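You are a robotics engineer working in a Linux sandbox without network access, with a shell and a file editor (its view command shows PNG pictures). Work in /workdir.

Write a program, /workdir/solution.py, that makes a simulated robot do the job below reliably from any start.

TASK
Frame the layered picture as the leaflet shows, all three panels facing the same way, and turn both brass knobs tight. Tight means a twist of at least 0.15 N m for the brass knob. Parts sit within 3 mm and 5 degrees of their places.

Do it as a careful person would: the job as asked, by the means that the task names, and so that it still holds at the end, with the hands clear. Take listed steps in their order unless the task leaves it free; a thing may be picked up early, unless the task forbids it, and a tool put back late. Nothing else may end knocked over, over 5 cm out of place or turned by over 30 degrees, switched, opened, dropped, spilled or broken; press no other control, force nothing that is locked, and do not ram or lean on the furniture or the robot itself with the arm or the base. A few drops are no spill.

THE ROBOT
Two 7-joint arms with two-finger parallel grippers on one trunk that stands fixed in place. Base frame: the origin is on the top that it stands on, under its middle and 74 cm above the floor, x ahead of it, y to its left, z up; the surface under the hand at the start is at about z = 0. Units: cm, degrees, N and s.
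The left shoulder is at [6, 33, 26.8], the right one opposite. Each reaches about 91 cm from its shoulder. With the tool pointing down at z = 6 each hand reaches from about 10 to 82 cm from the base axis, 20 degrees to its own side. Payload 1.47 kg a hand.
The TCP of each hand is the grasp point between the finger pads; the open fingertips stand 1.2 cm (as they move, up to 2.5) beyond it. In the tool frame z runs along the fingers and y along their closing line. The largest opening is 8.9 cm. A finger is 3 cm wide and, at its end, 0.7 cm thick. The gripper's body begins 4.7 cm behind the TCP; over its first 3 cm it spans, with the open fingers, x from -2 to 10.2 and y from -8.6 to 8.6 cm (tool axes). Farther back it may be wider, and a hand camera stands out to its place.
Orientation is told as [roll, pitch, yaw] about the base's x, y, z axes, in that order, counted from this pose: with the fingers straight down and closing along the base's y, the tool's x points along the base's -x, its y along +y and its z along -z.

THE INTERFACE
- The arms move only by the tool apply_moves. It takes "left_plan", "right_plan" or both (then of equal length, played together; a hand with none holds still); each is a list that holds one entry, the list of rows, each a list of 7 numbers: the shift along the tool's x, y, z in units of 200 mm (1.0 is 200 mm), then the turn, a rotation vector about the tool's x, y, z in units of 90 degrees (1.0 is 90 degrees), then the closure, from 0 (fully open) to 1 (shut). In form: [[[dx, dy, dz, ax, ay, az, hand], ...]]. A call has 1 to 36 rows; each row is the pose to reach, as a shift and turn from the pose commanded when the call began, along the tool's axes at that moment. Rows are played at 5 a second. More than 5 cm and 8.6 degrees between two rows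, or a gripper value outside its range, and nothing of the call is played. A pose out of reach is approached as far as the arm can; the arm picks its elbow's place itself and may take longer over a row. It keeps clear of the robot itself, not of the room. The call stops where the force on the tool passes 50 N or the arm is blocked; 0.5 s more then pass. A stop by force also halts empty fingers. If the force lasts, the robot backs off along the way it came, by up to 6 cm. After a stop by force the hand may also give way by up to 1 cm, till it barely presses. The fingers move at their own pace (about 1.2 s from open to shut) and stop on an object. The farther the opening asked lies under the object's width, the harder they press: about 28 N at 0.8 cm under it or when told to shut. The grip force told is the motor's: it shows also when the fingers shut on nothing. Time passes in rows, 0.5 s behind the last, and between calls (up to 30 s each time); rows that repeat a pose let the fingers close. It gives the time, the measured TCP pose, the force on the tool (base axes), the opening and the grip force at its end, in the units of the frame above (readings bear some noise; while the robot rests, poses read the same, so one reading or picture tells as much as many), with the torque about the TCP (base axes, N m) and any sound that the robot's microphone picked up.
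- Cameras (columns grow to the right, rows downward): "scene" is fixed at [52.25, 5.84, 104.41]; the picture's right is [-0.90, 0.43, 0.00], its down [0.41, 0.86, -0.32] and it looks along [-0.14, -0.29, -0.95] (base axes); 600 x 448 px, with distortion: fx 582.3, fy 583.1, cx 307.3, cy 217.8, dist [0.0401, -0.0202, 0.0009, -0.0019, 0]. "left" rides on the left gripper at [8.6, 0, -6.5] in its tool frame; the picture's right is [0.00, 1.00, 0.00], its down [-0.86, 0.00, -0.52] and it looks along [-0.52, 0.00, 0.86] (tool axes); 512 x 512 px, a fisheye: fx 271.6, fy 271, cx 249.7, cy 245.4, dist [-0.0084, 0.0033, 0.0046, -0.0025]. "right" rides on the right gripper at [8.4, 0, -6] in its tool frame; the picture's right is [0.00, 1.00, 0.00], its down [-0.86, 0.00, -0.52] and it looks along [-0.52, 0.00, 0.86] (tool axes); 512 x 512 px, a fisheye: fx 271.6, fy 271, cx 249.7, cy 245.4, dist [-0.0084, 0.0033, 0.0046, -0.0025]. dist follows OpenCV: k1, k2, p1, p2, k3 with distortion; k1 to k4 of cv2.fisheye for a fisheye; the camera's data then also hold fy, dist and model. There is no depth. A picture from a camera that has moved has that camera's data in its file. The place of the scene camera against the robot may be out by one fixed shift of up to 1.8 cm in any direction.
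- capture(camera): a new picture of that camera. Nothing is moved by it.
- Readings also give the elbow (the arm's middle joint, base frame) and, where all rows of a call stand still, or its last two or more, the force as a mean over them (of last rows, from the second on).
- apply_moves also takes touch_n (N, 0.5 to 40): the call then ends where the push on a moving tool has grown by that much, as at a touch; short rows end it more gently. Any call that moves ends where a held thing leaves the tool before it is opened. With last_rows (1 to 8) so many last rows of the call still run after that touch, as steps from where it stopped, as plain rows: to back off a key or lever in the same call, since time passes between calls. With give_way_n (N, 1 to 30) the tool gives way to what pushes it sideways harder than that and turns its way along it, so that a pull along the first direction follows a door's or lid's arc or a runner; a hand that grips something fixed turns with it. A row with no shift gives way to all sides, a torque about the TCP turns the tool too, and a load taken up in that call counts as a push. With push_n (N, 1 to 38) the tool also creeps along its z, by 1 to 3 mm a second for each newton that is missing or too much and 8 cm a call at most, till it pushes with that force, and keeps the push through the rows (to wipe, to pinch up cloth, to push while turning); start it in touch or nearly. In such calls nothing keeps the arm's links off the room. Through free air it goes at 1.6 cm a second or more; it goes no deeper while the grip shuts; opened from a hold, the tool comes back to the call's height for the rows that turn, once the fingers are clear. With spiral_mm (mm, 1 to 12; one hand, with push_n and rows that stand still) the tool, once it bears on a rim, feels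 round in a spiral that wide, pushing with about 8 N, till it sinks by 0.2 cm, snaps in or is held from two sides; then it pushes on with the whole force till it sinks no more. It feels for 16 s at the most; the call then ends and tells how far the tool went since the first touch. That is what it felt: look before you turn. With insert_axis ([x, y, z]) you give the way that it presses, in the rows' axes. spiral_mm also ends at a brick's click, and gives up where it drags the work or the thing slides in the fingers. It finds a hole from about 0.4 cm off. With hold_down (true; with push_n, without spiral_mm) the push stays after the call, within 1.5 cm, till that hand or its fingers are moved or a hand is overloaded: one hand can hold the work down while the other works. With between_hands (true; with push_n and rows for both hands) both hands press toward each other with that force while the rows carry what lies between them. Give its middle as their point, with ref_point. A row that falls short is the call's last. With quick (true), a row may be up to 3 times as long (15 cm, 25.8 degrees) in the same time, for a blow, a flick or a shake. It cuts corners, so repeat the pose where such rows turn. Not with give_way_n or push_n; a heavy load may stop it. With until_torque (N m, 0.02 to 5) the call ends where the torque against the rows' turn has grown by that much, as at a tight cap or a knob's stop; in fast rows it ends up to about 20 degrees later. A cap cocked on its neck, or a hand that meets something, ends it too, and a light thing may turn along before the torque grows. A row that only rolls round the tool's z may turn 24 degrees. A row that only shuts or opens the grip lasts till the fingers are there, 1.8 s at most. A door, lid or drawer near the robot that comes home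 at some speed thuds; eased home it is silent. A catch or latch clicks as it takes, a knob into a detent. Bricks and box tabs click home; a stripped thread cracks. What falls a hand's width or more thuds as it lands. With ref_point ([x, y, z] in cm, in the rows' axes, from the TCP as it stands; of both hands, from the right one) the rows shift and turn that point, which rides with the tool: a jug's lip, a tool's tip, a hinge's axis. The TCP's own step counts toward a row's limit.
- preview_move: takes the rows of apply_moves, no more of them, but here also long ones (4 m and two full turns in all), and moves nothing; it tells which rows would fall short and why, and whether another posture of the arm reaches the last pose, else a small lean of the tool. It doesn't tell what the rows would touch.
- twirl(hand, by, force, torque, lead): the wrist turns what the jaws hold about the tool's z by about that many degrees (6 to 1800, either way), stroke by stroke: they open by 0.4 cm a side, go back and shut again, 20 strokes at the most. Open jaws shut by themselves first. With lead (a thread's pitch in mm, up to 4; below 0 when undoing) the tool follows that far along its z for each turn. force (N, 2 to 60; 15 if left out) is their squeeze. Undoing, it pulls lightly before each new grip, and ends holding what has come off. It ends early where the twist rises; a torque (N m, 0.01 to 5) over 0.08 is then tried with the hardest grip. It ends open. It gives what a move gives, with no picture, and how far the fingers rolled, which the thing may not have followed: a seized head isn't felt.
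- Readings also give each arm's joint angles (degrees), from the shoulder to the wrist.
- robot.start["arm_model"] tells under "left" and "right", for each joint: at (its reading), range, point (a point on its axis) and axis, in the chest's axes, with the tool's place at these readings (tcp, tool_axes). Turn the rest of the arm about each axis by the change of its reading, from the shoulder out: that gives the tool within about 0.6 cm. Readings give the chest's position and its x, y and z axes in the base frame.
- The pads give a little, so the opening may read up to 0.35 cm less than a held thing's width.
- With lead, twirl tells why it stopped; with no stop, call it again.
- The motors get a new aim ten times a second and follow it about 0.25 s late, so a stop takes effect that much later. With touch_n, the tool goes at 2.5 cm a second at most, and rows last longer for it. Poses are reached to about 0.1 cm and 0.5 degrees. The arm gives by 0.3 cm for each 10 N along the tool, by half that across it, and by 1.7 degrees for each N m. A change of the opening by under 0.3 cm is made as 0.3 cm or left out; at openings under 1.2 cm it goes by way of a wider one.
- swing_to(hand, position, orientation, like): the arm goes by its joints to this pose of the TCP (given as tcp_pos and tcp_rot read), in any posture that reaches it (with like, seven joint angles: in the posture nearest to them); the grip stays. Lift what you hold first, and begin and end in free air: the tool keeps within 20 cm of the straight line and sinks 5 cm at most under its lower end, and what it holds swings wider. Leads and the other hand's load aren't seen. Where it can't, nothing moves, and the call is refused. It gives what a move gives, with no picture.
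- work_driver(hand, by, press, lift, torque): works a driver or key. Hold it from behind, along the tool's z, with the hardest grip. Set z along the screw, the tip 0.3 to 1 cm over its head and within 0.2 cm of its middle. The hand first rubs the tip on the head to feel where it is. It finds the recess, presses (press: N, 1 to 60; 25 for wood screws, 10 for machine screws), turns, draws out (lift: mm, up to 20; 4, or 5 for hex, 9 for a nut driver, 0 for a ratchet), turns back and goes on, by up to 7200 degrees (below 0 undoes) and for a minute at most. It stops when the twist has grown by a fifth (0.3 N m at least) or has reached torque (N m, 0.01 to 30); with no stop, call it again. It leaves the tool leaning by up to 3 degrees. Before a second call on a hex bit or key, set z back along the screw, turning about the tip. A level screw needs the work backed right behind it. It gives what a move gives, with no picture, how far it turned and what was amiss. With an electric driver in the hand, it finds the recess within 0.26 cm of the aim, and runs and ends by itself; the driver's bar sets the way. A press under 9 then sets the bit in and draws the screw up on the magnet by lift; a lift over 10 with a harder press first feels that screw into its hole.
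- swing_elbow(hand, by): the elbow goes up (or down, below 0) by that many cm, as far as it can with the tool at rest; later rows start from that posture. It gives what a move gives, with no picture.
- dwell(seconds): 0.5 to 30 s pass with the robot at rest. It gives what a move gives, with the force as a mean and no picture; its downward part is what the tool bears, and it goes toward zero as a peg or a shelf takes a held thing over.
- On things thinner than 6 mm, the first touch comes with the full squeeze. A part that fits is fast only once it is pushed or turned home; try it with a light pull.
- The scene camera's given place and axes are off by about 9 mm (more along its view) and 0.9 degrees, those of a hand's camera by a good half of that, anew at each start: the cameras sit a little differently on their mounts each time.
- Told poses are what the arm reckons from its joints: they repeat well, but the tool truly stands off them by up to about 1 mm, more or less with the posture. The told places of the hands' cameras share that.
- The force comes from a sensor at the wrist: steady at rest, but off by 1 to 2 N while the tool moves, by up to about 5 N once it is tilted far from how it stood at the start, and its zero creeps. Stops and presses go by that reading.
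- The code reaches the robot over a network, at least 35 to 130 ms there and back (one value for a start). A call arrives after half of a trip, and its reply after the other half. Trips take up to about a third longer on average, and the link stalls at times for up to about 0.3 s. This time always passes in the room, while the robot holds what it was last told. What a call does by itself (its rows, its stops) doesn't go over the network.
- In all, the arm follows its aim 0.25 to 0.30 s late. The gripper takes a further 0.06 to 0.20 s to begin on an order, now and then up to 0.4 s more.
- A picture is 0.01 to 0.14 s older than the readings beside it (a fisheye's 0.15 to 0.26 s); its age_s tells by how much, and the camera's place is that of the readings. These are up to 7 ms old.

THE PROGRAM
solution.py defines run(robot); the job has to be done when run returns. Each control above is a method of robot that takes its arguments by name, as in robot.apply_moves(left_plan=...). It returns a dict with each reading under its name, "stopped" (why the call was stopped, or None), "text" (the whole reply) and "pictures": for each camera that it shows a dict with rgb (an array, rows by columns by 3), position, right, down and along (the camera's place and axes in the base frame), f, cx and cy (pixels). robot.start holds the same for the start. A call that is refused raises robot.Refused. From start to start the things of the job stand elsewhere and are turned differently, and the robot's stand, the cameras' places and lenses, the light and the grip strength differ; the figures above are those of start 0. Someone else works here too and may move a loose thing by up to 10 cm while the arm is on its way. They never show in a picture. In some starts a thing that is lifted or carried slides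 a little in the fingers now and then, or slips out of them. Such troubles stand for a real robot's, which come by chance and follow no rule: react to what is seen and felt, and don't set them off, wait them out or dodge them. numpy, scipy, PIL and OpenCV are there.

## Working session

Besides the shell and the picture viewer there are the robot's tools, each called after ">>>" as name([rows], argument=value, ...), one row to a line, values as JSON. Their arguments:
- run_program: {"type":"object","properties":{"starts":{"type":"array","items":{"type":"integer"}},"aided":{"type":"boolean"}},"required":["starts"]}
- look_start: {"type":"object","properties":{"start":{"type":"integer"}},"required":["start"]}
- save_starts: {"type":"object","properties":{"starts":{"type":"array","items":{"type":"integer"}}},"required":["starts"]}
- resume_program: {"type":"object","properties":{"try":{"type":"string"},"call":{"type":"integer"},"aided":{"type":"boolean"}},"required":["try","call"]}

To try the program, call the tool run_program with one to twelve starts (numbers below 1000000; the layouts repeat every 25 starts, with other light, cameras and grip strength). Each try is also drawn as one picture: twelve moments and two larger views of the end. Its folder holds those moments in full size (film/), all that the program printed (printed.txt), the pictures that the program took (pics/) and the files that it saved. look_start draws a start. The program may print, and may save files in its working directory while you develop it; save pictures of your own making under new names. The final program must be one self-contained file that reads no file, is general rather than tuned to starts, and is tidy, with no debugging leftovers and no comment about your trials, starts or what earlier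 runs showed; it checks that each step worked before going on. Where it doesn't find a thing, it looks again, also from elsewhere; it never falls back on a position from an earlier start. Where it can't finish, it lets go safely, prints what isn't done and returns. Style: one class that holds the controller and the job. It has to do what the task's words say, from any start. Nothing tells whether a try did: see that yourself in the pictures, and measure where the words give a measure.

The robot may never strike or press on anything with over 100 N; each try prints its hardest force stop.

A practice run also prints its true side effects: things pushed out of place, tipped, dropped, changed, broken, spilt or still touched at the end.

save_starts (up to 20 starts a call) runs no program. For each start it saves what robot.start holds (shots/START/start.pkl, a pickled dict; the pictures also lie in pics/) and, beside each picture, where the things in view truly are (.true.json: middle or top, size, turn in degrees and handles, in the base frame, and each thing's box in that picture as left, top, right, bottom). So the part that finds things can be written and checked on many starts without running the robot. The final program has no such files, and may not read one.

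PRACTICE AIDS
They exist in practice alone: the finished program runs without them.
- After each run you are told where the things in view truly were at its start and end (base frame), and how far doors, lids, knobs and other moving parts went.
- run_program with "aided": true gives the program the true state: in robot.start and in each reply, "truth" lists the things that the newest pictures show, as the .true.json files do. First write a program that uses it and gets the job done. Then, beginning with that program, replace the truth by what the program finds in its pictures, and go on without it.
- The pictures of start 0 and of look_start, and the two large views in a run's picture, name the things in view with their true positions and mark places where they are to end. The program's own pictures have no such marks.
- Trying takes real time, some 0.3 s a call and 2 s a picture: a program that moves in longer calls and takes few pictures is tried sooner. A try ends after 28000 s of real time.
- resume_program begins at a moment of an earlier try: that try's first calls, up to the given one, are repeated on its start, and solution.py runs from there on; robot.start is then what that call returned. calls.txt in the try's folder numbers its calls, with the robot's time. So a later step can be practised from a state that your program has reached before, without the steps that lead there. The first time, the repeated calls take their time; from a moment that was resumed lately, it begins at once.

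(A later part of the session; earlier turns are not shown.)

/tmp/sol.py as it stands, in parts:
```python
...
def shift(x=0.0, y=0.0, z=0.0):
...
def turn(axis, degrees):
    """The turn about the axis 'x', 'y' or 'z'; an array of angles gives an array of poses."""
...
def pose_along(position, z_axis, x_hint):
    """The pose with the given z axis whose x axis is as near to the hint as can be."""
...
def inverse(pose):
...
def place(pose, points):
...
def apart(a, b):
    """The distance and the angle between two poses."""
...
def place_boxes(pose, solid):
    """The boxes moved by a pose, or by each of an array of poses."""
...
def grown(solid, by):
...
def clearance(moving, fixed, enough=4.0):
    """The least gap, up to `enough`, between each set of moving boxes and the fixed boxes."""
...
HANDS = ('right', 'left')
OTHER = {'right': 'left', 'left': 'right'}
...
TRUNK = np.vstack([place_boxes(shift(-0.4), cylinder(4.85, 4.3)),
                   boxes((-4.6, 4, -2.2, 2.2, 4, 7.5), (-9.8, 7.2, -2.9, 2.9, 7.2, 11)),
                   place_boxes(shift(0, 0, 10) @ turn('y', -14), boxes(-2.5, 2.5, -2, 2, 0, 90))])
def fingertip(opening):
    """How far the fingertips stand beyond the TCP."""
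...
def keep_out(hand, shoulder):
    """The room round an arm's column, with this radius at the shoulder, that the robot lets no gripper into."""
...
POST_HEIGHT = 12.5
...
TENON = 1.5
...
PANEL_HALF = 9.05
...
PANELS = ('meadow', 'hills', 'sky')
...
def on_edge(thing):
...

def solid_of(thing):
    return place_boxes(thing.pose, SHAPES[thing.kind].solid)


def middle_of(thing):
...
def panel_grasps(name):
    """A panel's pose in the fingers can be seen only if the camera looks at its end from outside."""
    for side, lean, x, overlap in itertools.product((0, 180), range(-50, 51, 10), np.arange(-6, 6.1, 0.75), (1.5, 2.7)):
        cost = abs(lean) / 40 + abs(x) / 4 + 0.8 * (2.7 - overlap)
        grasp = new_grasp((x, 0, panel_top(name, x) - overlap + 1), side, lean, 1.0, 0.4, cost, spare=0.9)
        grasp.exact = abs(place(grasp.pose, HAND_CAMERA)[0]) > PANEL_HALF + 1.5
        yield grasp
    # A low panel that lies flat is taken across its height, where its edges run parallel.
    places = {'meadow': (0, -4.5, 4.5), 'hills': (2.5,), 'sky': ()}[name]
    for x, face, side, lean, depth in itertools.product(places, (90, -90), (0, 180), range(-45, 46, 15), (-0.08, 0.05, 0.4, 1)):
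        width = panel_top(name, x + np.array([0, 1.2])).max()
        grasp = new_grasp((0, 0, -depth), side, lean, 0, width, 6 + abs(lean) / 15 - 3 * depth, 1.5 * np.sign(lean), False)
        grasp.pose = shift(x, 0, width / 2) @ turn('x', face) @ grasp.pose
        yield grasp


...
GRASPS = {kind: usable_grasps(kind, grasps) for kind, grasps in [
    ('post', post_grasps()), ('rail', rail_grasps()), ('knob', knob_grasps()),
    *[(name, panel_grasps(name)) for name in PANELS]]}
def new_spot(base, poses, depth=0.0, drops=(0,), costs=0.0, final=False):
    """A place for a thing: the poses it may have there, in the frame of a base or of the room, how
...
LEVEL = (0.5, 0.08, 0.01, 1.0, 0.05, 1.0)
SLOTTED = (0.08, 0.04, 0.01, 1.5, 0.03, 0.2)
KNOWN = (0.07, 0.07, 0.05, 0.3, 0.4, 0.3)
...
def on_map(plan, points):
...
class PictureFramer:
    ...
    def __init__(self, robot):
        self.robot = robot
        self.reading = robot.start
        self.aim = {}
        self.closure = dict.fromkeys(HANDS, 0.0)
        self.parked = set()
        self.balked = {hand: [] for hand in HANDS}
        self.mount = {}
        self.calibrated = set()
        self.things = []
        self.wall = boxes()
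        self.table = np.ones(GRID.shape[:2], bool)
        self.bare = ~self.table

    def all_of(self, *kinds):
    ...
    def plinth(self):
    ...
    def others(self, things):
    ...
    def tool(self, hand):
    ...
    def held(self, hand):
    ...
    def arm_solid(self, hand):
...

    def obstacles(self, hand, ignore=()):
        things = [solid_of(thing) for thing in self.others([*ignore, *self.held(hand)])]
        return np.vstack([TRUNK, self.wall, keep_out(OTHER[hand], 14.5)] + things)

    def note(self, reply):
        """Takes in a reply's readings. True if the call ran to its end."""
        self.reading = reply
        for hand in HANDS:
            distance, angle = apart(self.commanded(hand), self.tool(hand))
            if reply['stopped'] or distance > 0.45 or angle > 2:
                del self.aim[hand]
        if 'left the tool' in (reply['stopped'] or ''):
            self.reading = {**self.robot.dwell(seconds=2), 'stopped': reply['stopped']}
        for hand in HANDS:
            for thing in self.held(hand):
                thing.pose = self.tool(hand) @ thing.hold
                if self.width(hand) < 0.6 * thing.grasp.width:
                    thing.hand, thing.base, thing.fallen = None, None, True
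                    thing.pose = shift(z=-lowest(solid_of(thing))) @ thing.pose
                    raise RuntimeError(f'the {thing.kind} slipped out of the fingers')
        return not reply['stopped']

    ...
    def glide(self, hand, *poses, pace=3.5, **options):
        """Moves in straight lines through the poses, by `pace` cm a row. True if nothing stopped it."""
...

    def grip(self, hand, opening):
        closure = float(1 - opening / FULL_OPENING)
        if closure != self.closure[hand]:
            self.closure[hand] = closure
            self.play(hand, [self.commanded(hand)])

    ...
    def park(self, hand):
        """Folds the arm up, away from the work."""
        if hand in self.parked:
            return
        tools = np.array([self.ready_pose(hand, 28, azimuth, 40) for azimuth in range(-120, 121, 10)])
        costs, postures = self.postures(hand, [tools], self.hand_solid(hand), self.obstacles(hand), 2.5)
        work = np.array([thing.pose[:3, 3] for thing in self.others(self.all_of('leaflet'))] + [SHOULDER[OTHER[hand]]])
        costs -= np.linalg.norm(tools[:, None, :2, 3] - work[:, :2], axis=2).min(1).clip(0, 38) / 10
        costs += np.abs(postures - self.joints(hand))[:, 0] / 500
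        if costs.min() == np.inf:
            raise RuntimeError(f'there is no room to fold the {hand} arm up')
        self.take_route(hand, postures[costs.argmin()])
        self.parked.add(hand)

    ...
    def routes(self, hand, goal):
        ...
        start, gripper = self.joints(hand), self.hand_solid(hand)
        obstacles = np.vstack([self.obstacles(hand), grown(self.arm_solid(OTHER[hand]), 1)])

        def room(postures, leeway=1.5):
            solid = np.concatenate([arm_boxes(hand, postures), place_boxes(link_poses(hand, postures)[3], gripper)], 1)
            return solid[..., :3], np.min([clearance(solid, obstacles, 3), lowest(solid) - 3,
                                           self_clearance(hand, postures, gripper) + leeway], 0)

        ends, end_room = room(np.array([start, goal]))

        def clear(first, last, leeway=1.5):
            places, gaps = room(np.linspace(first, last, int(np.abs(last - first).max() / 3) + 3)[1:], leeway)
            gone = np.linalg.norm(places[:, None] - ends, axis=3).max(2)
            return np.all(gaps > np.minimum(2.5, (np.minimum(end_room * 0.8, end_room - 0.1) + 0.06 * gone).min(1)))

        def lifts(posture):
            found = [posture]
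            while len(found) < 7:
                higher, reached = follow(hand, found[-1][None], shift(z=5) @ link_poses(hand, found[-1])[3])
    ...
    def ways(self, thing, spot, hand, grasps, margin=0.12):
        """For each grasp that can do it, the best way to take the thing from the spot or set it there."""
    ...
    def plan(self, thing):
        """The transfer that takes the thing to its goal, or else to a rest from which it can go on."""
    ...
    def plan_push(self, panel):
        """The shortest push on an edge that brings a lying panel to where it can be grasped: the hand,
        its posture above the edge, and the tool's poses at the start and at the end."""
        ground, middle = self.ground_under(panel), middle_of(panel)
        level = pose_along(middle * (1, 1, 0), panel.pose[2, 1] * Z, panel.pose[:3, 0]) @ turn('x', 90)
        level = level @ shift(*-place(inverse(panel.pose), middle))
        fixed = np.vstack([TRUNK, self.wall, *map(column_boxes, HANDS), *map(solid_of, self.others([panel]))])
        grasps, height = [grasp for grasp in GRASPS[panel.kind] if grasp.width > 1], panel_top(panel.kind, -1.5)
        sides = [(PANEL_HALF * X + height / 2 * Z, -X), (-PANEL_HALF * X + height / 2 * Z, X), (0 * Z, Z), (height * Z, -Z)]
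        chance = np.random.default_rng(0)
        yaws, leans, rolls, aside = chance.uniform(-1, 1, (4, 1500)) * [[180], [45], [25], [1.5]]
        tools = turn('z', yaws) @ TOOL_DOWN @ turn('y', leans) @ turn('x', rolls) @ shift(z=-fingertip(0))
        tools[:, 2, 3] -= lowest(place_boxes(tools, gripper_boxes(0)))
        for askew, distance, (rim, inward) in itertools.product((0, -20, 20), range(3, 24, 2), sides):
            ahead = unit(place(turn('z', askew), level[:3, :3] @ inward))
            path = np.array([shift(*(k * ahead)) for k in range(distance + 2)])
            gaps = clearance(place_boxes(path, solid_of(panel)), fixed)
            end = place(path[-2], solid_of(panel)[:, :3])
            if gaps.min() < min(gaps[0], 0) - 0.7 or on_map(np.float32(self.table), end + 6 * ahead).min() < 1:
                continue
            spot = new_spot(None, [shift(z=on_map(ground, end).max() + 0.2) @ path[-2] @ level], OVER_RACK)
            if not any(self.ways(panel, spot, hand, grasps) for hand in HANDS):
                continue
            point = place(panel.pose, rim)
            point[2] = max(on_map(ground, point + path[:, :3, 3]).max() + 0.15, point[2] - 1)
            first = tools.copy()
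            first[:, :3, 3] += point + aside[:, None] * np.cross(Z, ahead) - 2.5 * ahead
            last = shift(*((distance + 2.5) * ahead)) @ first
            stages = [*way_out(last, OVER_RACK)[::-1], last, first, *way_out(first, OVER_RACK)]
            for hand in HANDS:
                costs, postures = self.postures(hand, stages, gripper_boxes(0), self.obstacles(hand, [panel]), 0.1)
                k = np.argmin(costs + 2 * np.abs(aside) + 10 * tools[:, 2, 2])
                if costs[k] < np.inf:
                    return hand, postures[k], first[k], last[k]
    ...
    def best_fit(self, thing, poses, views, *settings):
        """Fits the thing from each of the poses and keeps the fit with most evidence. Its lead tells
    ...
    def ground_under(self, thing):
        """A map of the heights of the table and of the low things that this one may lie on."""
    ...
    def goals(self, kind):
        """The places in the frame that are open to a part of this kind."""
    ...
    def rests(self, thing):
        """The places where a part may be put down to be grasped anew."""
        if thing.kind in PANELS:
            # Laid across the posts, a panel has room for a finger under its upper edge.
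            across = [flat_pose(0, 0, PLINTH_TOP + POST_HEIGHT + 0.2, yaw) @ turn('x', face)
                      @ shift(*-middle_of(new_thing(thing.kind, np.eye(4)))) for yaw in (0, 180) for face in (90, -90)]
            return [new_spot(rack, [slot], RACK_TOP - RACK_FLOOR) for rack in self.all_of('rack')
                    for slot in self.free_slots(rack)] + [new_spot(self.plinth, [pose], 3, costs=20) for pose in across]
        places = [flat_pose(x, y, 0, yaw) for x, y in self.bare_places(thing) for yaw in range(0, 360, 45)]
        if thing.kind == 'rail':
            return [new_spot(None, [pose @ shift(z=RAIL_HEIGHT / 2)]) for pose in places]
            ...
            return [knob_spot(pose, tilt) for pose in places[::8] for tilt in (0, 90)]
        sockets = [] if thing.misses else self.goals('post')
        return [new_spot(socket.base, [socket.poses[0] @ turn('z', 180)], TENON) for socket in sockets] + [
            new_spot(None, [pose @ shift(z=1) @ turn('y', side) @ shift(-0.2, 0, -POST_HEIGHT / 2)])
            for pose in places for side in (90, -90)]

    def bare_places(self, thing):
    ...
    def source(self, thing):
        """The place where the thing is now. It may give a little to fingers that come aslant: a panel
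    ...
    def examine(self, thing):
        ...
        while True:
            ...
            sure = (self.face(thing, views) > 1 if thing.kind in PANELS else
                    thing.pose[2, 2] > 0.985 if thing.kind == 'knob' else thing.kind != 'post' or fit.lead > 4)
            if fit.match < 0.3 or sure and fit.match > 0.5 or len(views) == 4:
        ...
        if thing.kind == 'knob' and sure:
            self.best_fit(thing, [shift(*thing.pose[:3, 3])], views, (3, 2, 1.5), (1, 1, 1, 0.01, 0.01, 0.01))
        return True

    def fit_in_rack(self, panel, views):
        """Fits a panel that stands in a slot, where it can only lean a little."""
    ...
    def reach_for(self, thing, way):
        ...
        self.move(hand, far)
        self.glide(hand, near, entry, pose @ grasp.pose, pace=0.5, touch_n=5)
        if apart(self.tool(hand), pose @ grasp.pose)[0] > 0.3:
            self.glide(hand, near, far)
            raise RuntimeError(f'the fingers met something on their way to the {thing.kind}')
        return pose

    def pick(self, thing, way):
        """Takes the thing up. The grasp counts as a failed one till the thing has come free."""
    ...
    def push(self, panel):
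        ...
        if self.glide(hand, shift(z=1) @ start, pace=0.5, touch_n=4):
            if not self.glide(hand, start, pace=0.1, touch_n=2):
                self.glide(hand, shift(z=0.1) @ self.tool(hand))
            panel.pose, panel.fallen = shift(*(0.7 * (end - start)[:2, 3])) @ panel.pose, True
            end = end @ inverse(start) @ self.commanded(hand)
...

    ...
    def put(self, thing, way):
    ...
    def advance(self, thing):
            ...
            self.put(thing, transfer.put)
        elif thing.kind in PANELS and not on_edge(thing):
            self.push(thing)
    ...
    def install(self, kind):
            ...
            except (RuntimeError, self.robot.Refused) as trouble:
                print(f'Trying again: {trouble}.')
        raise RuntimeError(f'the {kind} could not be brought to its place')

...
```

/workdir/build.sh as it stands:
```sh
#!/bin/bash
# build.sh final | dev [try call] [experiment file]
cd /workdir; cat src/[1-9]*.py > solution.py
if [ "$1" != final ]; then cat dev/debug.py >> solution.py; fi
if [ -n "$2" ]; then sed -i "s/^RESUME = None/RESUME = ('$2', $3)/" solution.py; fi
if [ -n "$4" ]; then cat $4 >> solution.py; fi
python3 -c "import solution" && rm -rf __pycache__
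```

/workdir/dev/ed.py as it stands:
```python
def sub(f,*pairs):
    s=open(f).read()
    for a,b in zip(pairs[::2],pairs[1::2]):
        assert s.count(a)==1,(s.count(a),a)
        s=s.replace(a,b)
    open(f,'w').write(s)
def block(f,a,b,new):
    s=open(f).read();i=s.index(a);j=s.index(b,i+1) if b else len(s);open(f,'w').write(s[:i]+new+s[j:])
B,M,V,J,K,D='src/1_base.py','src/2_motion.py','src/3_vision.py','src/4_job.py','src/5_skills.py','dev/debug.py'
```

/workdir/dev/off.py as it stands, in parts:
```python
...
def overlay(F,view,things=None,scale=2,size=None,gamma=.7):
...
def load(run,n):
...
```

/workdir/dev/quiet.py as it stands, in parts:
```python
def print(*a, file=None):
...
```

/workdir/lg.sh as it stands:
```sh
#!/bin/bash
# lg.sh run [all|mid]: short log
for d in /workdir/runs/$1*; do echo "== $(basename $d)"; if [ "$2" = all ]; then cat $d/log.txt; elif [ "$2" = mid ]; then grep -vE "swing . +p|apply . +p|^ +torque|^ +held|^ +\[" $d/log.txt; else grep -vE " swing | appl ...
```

```bash
cd /workdir && for r in 707 711; do ./lg.sh 038_start$r | sed -n '1p;/DROP/,$p' | grep -v ' ref ' | cut -c1-130 | head -44; done
```

```text
== 038_start707
 #159 DROP meadow from [63.36 -43.21 13.]
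!! Trying again: the meadow slipped out of the fingers.
 #167 find_again meadow 2 [63.35 -43.24 3.58] err[-.05 .06 -.12] tilt .3/0
 #174 examine meadow m0.68 lead0.2 [63.4 -43.27 3.44] err[0 .03 -.26] tilt .3/0
 #174 pick meadow right cost2.2 lean12 [-10 29. 8. 95. -17. 61. -98.] grasp [2.5 0 5.85] [-.17 0 -.98]
 #183 put meadow final=True cost2.2 lean10 [36. -13. -23. 123. -4. 79. 5.]
 #204 examine meadow m0.81 lead0.0 [40.08 -26.03 5.3] err[-.02 .07 -.2] tilt .4/0
#204 INSTALL hills t346
 #211 examine hills m0.75 lead0.0 [68.39 -41.89 5.37] err[-.01 .11 -.03] tilt .2/0
 #211 pick hills right cost1.0 lean10 [-10 43. -7. 66. 14. 76. 57.] grasp [-3.25 0 8.32] [.17 0 -.98]
 #219 put hills final=True cost2.3 lean10 [-19. -46. 26. 145. 21. 70 164.]
 #221 DROP hills from [44.51 -23.29 27.66]
!! Trying again: the hills slipped out of the fingers.
 #229 find_again hills 2 [68.01 -39.74 6.2] err[25.81 -8.34 1.2] tilt 7.9/90
 #235 examine hills False m0.10 lead0.0 [68.01 -39.74 6.2] err[25.81 -8.34 1.2] tilt 7.9/90
 #241 find_again hills 2 [44.57 -28.85 7.83] err[2.37 2.55 2.83] tilt 121.4/90
 #247 examine hills False m0.23 lead0.0 [44.57 -28.85 7.83] err[2.37 2.55 2.83] tilt 121.4/90
 #253 find_again hills 2 [42.25 -31.55 4.97] err[.05 -.15 -.03] tilt 91.0/90
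!! Trying again: the hills could not be made out.
 #260 examine hills m0.58 lead0.0 [42.23 -31.51 4.89] err[.03 -.11 -.11] tilt 90.3/90
 #260 pick hills right cost1.9 lean33 [-29. 1. 13. 129. 29. 71. -137.] grasp [2.5 1.01 3.2] [0 -1. 0]
 #269 put hills final=False cost21.9 lean0 [8. -29. 4. 142. 2. 67. 0]
 #287 examine hills False m0.24 lead0.0 [39.8 -24.72 15.5] err[-.9 .08 3.7] tilt 90.0/90
 #302 examine plinth False m0.37 lead0.0 [39.8 -24.72 1.4] err[0 -.02 0] tilt .0/0
 #309 find_again plinth 2 False [39.8 -24.72 1.4] err[0 -.02 0] tilt .0/0
 #315 find_again plinth 4 False [39.8 -24.72 1.4] err[0 -.02 0] tilt .0/0
 #344 find_again plinth 13 False [39.8 -24.72 1.4] err[0 -.02 0] tilt .0/0
 #354 find_again plinth 16 False [39.8 -24.72 1.4] err[0 -.02 0] tilt .0/0
 #363 find_again plinth 19 False [39.8 -24.72 1.4] err[0 -.02 0] tilt .0/0
 calibrated left [8.94 -.13 -6.88] err[-.01 -.02 0] tilt .0/0
 #389 find_again plinth 22 False [39.79 -24.72 1.4] err[-.01 -.02 0] tilt .0/0
!! Trying again: the plinth was not found.
 #401 examine hills False m0.29 lead0.0 [39.79 -24.72 15.5] err[-.91 .08 3.7] tilt 90.0/90
 #420 examine plinth m0.39 lead0.0 [39.82 -24.72 1.41] err[.02 -.02 .01] tilt .0/0
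 #427 find_again hills 2 [62.78 -40.79 6.05] err[22.08 -15.99 -5.75] tilt 6.5/90
 #433 examine hills False m0.09 lead0.0 [62.78 -40.79 6.05] err[22.08 -15.99 -5.75] tilt 6.5/90
 #439 find_again hills 2 False [62.78 -40.79 6.05] err[22.08 -15.99 -5.75] tilt 6.5/90
 #445 find_again hills 4 False [62.78 -40.79 6.05] err[22.08 -15.99 -5.75] tilt 6.5/90
 #474 find_again hills 13 [41.17 -64.39 6.33] err[.47 -39.59 -5.47] tilt 111.5/90
 #480 examine hills False m0.00 lead0.0 [41.17 -64.39 6.33] err[.47 -39.59 -5.47] tilt 111.5/90
 #486 find_again hills 2 [62.42 -41.41 5.93] err[21.72 -16.61 -5.87] tilt 14.6/90
!! Trying again: the hills could not be made out.
 #492 examine hills False m0.05 lead0.0 [62.42 -41.41 5.93] err[21.72 -16.61 -5.87] tilt 14.6/90
== 038_start711
 #136 DROP meadow from [38.71 -1.48 38.47]
!! Trying again: the meadow slipped out of the fingers.
 #148 find_again meadow 2 [41.1 -19.22 6.37] err[3.1 .58 4.77] tilt 76.4/123
 #154 examine meadow False m0.16 lead0.0 [41.1 -19.22 6.37] err[3.1 .58 4.77] tilt 76.4/123
 #160 find_again meadow 2 [37.95 -19.75 1.56] err[-.05 .05 -.04] tilt 127.4/123
 #168 examine meadow m0.77 lead0.0 [37.95 -19.72 1.69] err[-.05 .08 .09] tilt 126.9/123
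 #168 push
 #180 pushed err[10.77 -10.24 .29] tilt 126.9/118
 #186 find_again meadow 2 [38.55 -27.8 6.72] err[-1.25 -5.7 5.32] tilt 42.4/118
 #193 examine meadow False m0.13 lead0.0 [38.55 -27.8 6.72] err[-1.25 -5.7 5.32] tilt 42.4/118
 #200 find_again meadow 2 [46.76 -22.48 8.41] err[6.96 -.38 7.01] tilt 86.2/118
 #206 examine meadow False m0.23 lead0.0 [46.76 -22.48 8.41] err[6.96 -.38 7.01] tilt 86.2/118
 #212 find_again meadow 2 [39.95 -21.98 1.52] err[.15 .12 .12] tilt 123.5/118
!! Trying again: the meadow could not be made out.
 #219 examine meadow m0.64 lead0.0 [39.97 -21.91 1.57] err[.17 .19 .17] tilt 121.6/118
 #219 push
 #229 pushed err[8.1 -8.09 -.03] tilt 121.6/123
 #236 find_again meadow 2 [41.71 -23.1 1.86] err[.11 .3 .26] tilt 123.4/123
 #242 examine meadow m0.77 lead0.0 [41.78 -23.19 1.81] err[.18 .21 .21] tilt 122.4/123
 #242 push
 #252 pushed err[9.43 -9.32 .01] tilt 122.4/127
 #258 find_again meadow 2 False [52.43 -33.82 1.81] err[9.43 -9.32 .01] tilt 122.4/127
 #264 find_again meadow 4 [43.11 -24.26 1.81] err[.11 .24 .01] tilt 126.4/127
 #270 examine meadow m0.70 lead0.0 [43.1 -24.38 1.88] err[.1 .12 .08] tilt 128.0/127
 #270 push
!! Trying again: no way was found to take hold of the meadow.
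 #276 examine meadow m0.57 lead0.0 [43.03 -24.42 1.77] err[.03 .08 -.03] tilt 128.7/127
 #276 push
!! Trying again: no way was found to take hold of the meadow.
 #284 examine meadow m0.77 lead0.0 [42.99 -24.46 1.86] err[-.01 .04 .06] tilt 131.4/127
 #284 push
 #290 pushed err[2.5 .71 -.54] tilt 131.4/150
 #297 find_again meadow 2 False [46.5 -22.89 1.86] err[2.5 .71 -.54] tilt 131.4/150
 #304 find_again meadow 4 [44.16 -23.43 2.79] err[.16 .17 .39] tilt 30.2/150
 #311 examine meadow False m0.29 lead0.0 [44.16 -23.43 2.79] err[.16 .17 .39] tilt 30.2/150
 #317 find_again meadow 2 False [44.16 -23.43 2.79] err[.16 .17 .39] tilt 30.2/150
 #324 find_again meadow 4 False [44.16 -23.43 2.79] err[.16 .17 .39] tilt 30.2/150
 #356 find_again meadow 13 False [44.16 -23.43 2.79] err[.16 .17 .39] tilt 30.2/150
 #365 find_again meadow 16 False [44.16 -23.43 2.79] err[.16 .17 .39] tilt 30.2/150
 #376 find_again meadow 19 False [44.16 -23.43 2.79] err[.16 .17 .39] tilt 30.2/150
 #386 find_again meadow 22 False [44.16 -23.43 2.79] err[.16 .17 .39] tilt 30.2/150
!! Trying again: the meadow was not found.
 #399 examine meadow False m0.33 lead0.0 [44.16 -23.43 2.79] err[.16 .17 .39] tilt 30.2/150
```

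```bash
cd /workdir && python3 - <<'E'
exec(open('/workdir/dev/ed.py').read())
sub(M,"""    def obstacles(self, hand, ignore=()):
        things = [solid_of(thing) for thing in self.others([*ignore, *self.held(hand)])]
        return np.vstack([TRUNK, self.wall, keep_out(OTHER[hand], 14.5)] + things)
""","""    def obstacles(self, hand, ignore=()):
        \"\"\"What a hand has to keep clear of; the other arm is among it once it is folded up.\"\"\"
        things = [solid_of(thing) for thing in self.others([*ignore, *self.held(hand)])]
        arms = [grown(self.arm_solid(other), 1) for other in self.parked - {hand}]
        return np.vstack([TRUNK, self.wall, keep_out(OTHER[hand], 14.5)] + things + arms)
""","""        ends, end_room = room(np.array([start, goal]))
""","""        ends, end_room = room(np.array([start, goal]))
        end_room = np.minimum(0.8 * end_room, end_room - 0.1)
""","""            return np.all(gaps > np.minimum(2.5, (np.minimum(end_room * 0.8, end_room - 0.1) + 0.06 * gone).min(1)))
""","""            needed = np.minimum(end_room + 0.4 * gone, np.maximum(end_room, -0.5) + 0.06 * gone).min(1)
            return np.all(gaps > np.minimum(needed, 2.5))
""",".clip(0, 38) / 10",".clip(0, 48) / 10",
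"""        self.balked = {hand: [] for hand in HANDS}
""","""        self.balked = {hand: [] for hand in HANDS}
        self.bumps = 0
""","""        if 'left the tool' in (reply['stopped'] or ''):
""","""        self.bumps += 'passed its limit' in (reply['stopped'] or '')
        if 'left the tool' in (reply['stopped'] or ''):
""","""            point = place(panel.pose, rim)
            point[2] = max(on_map(ground, point + path[:, :3, 3]).max() + 0.15, point[2] - 1)
""","""            point[2] = max(floor + 0.15, point[2] - 1)
""","""            end = place(path[-2], solid_of(panel)[:, :3])
            if gaps.min() < min(gaps[0], 0) - 0.7 or on_map(np.float32(self.table), end + 6 * ahead).min() < 1:
                continue
""","""            point, end = place(panel.pose, rim), place(path[-2], solid_of(panel)[:, :3])
            floor = on_map(ground, point + path[:, :3, 3]).max()
            if (gaps.min() < min(gaps[0], 0) - 0.7 or floor > point[2] + 0.2
                    or on_map(np.float32(self.table), end + 6 * ahead).min() < 1):
                continue
""","""        level = pose_along(middle * (1, 1, 0), panel.pose[2, 1] * Z, panel.pose[:3, 0]) @ turn('x', 90)
        level = level @ shift(*-place(inverse(panel.pose), middle))
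""","","ground, middle = self.ground_under(panel), middle_of(panel)","ground, level = self.ground_under(panel), laid_flat(panel)",
"on_map(ground, end).max() + 0.2) @","on_map(ground, end).max()) @")
sub(B,"""def solid_of(thing):
""","""def laid_flat(panel):
    \"\"\"The pose that a lying panel has if nothing is between it and the table.\"\"\"
    middle = middle_of(panel)
    level = pose_along((*middle[:2], 0.2), panel.pose[2, 1] * Z, panel.pose[:3, 0]) @ turn('x', 90)
    return level @ shift(*-place(inverse(panel.pose), middle))


def solid_of(thing):
""","""SLOTTED = (""","""LAID = (1.0, 0.01, 1.0, 0.02, 10.0, 0.02)
SLOTTED = (""","""    for side, lean, x, overlap in itertools.product((0, 180), range(-50, 51, 10), np.arange(-6, 6.1, 0.75), (1.5, 2.7)):
""","""    xs = [*np.arange(-6, 6.1, 0.75), -8, 8]
    for side, lean, x, overlap in itertools.product((0, 180), range(-50, 51, 10), xs, (1.5, 2.7)):
""","""> PANEL_HALF + 1.5
""","""> PANEL_HALF + 1.5 and abs(x) < 7
""")
sub(J,"""        return [new_spot(socket.base, [socket.poses[0] @ turn('z', 180)], TENON) for socket in sockets] + [
            new_spot(None, [pose @ shift(z=1) @ turn('y', side) @ shift(-0.2, 0, -POST_HEIGHT / 2)])
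            for pose in places for side in (90, -90)]
""","""        lying = [new_spot(None, [pose @ shift(z=1) @ turn('y', side) @ shift(-0.2, 0, -POST_HEIGHT / 2)])
                 for pose in places for side in (90, -90)]
        if thing.misses:
            return lying + [new_spot(None, [pose @ shift(z=TENON)], costs=10) for pose in places]
        return lying + [new_spot(socket.base, [socket.poses[0] @ turn('z', 180)], TENON) for socket in self.goals('post')]
""","""        sockets = [] if thing.misses else self.goals('post')
""","")
sub(K,"fit.lead > 4)","fit.lead > 8)","""(1, 1, 1, 0.01, 0.01, 0.01))
""","""(1, 1, 1, 0.01, 0.01, 0.01))
        if thing.kind in PANELS and middle_of(thing)[2] < 0.55:
            self.best_fit(thing, [laid_flat(thing)], views, (5, 3, 2, 1.5), LAID)
""","""        self.glide(hand, near, entry, pose @ grasp.pose, pace=0.5, touch_n=5)
        if apart(self.tool(hand), pose @ grasp.pose)[0] > 0.3:
            self.glide(hand, near, far)
            raise RuntimeError(f'the fingers met something on their way to the {thing.kind}')
""","""        self.glide(hand, near, entry, pose @ grasp.pose, pace=0.5, touch_n=5)
        if apart(self.tool(hand), pose @ grasp.pose)[0] > 0.3:
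            self.glide(hand, near, far)
            raise RuntimeError(f'the fingers met something on their way to the {thing.kind}')
        if thing.kind in PANELS and grasp.width > 1:
            self.skim(hand, entry, (fingertip(grasp.opening) - fingertip(grasp.width)) * entry[2, 2])
""","""            if not self.glide(hand, start, pace=0.1, touch_n=2):
                self.glide(hand, shift(z=0.1) @ self.tool(hand))
""","""            self.skim(hand, start, 0.05)
""","elif thing.kind in PANELS and not on_edge(thing):","elif thing.kind in PANELS and not on_edge(thing) and middle_of(thing)[2] < 5:",
"""                print(f'Trying again: {trouble}.')
""","""                if self.bumps > 2:
                    raise
                print(f'Trying again: {trouble}.')
""")
sub(M,"""    def grip(self, hand, opening):
""","""    def skim(self, hand, tool, gap):
        \"\"\"Comes down to the pose; if the ground is felt close under it, to this gap over the ground.\"\"\"
        free = self.glide(hand, shift(z=-0.4) @ tool, pace=0.05, touch_n=1.5)
        self.glide(hand, tool if free else shift(z=gap + 0.03) @ self.tool(hand))

    def grip(self, hand, opening):
""")
E
cat > t8.py <<'E'
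exec(open('/workdir/dev/off.py').read())
F,v=load('038_start702',299)
p=F.all_of('sky')[0]; t=time.time(); r=F.plan(p); print(time.time()-t, r and (r.cost,r.pick.hand,r.pick.grasp.pose[:3,3],r.put.spot.final,r.put.spot.base.kind))
cv2.imwrite('v/a.png',overlay(F,v,[p],1.5))
E
python3 t8.py
```

```text
0.3957197666168213 None
```

View /workdir/v/a.png

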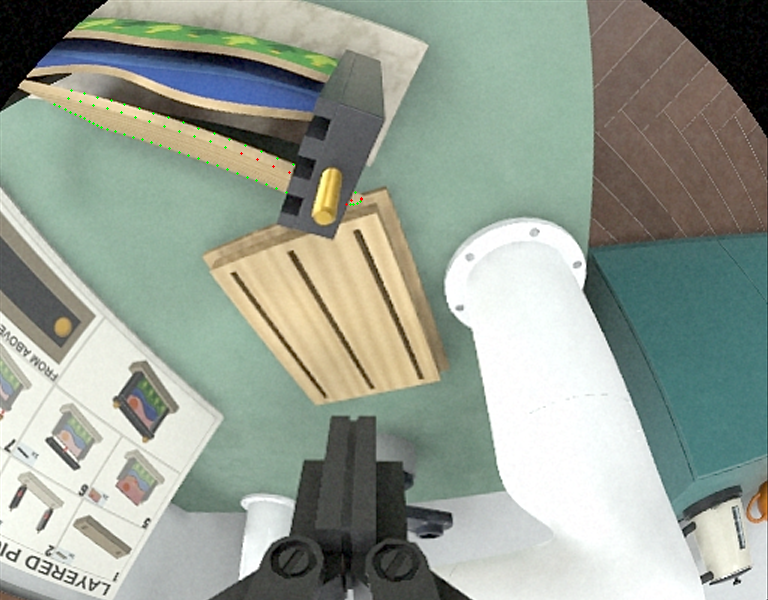

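```bash
cd /workdir && cat > t8.py <<'E'
exec(open('/workdir/dev/off.py').read())
F,v=load('038_start702',299)
p=F.all_of('sky')[0]; s=F.source(p); print(s.depth, inverse(F.plinth.pose)@p.pose)
G=GRASPS['sky']
solid=np.array([place_boxes(p.pose@g.pose,g.solid) for g in G])
for t in F.others([p]):
    c=clearance(solid,solid_of(t)); print(t.kind,c.max(),(c>.12).sum())
c=clearance(solid,F.obstacles('right',[p])); print(c.max(),(c>.12).sum())
for h in HANDS: print(h,len(F.ways(p,s,h,G)))
E
python3 t8.py
```

```text
7.0 [[ 0.99  0.11 -0.07 -1.71]
 [-0.14  0.83 -0.54  8.24]
 [-0.    0.54  0.84  0.02]
 [ 0.    0.    0.    1.  ]]
leaflet 4.0 718
plinth 4.0 718
rack 4.0 718
hills 1.2957781695828159 44
meadow 2.7175063964999397 718
board 4.0 718
rail 4.0 718
post 4.0 342
post 4.0 555
knob 4.0 718
knob 4.0 718
-0.21483651229645262 0
right 0
left 0
```

```bash
cd /workdir && ./build.sh dev
```

```text
(no output)
```

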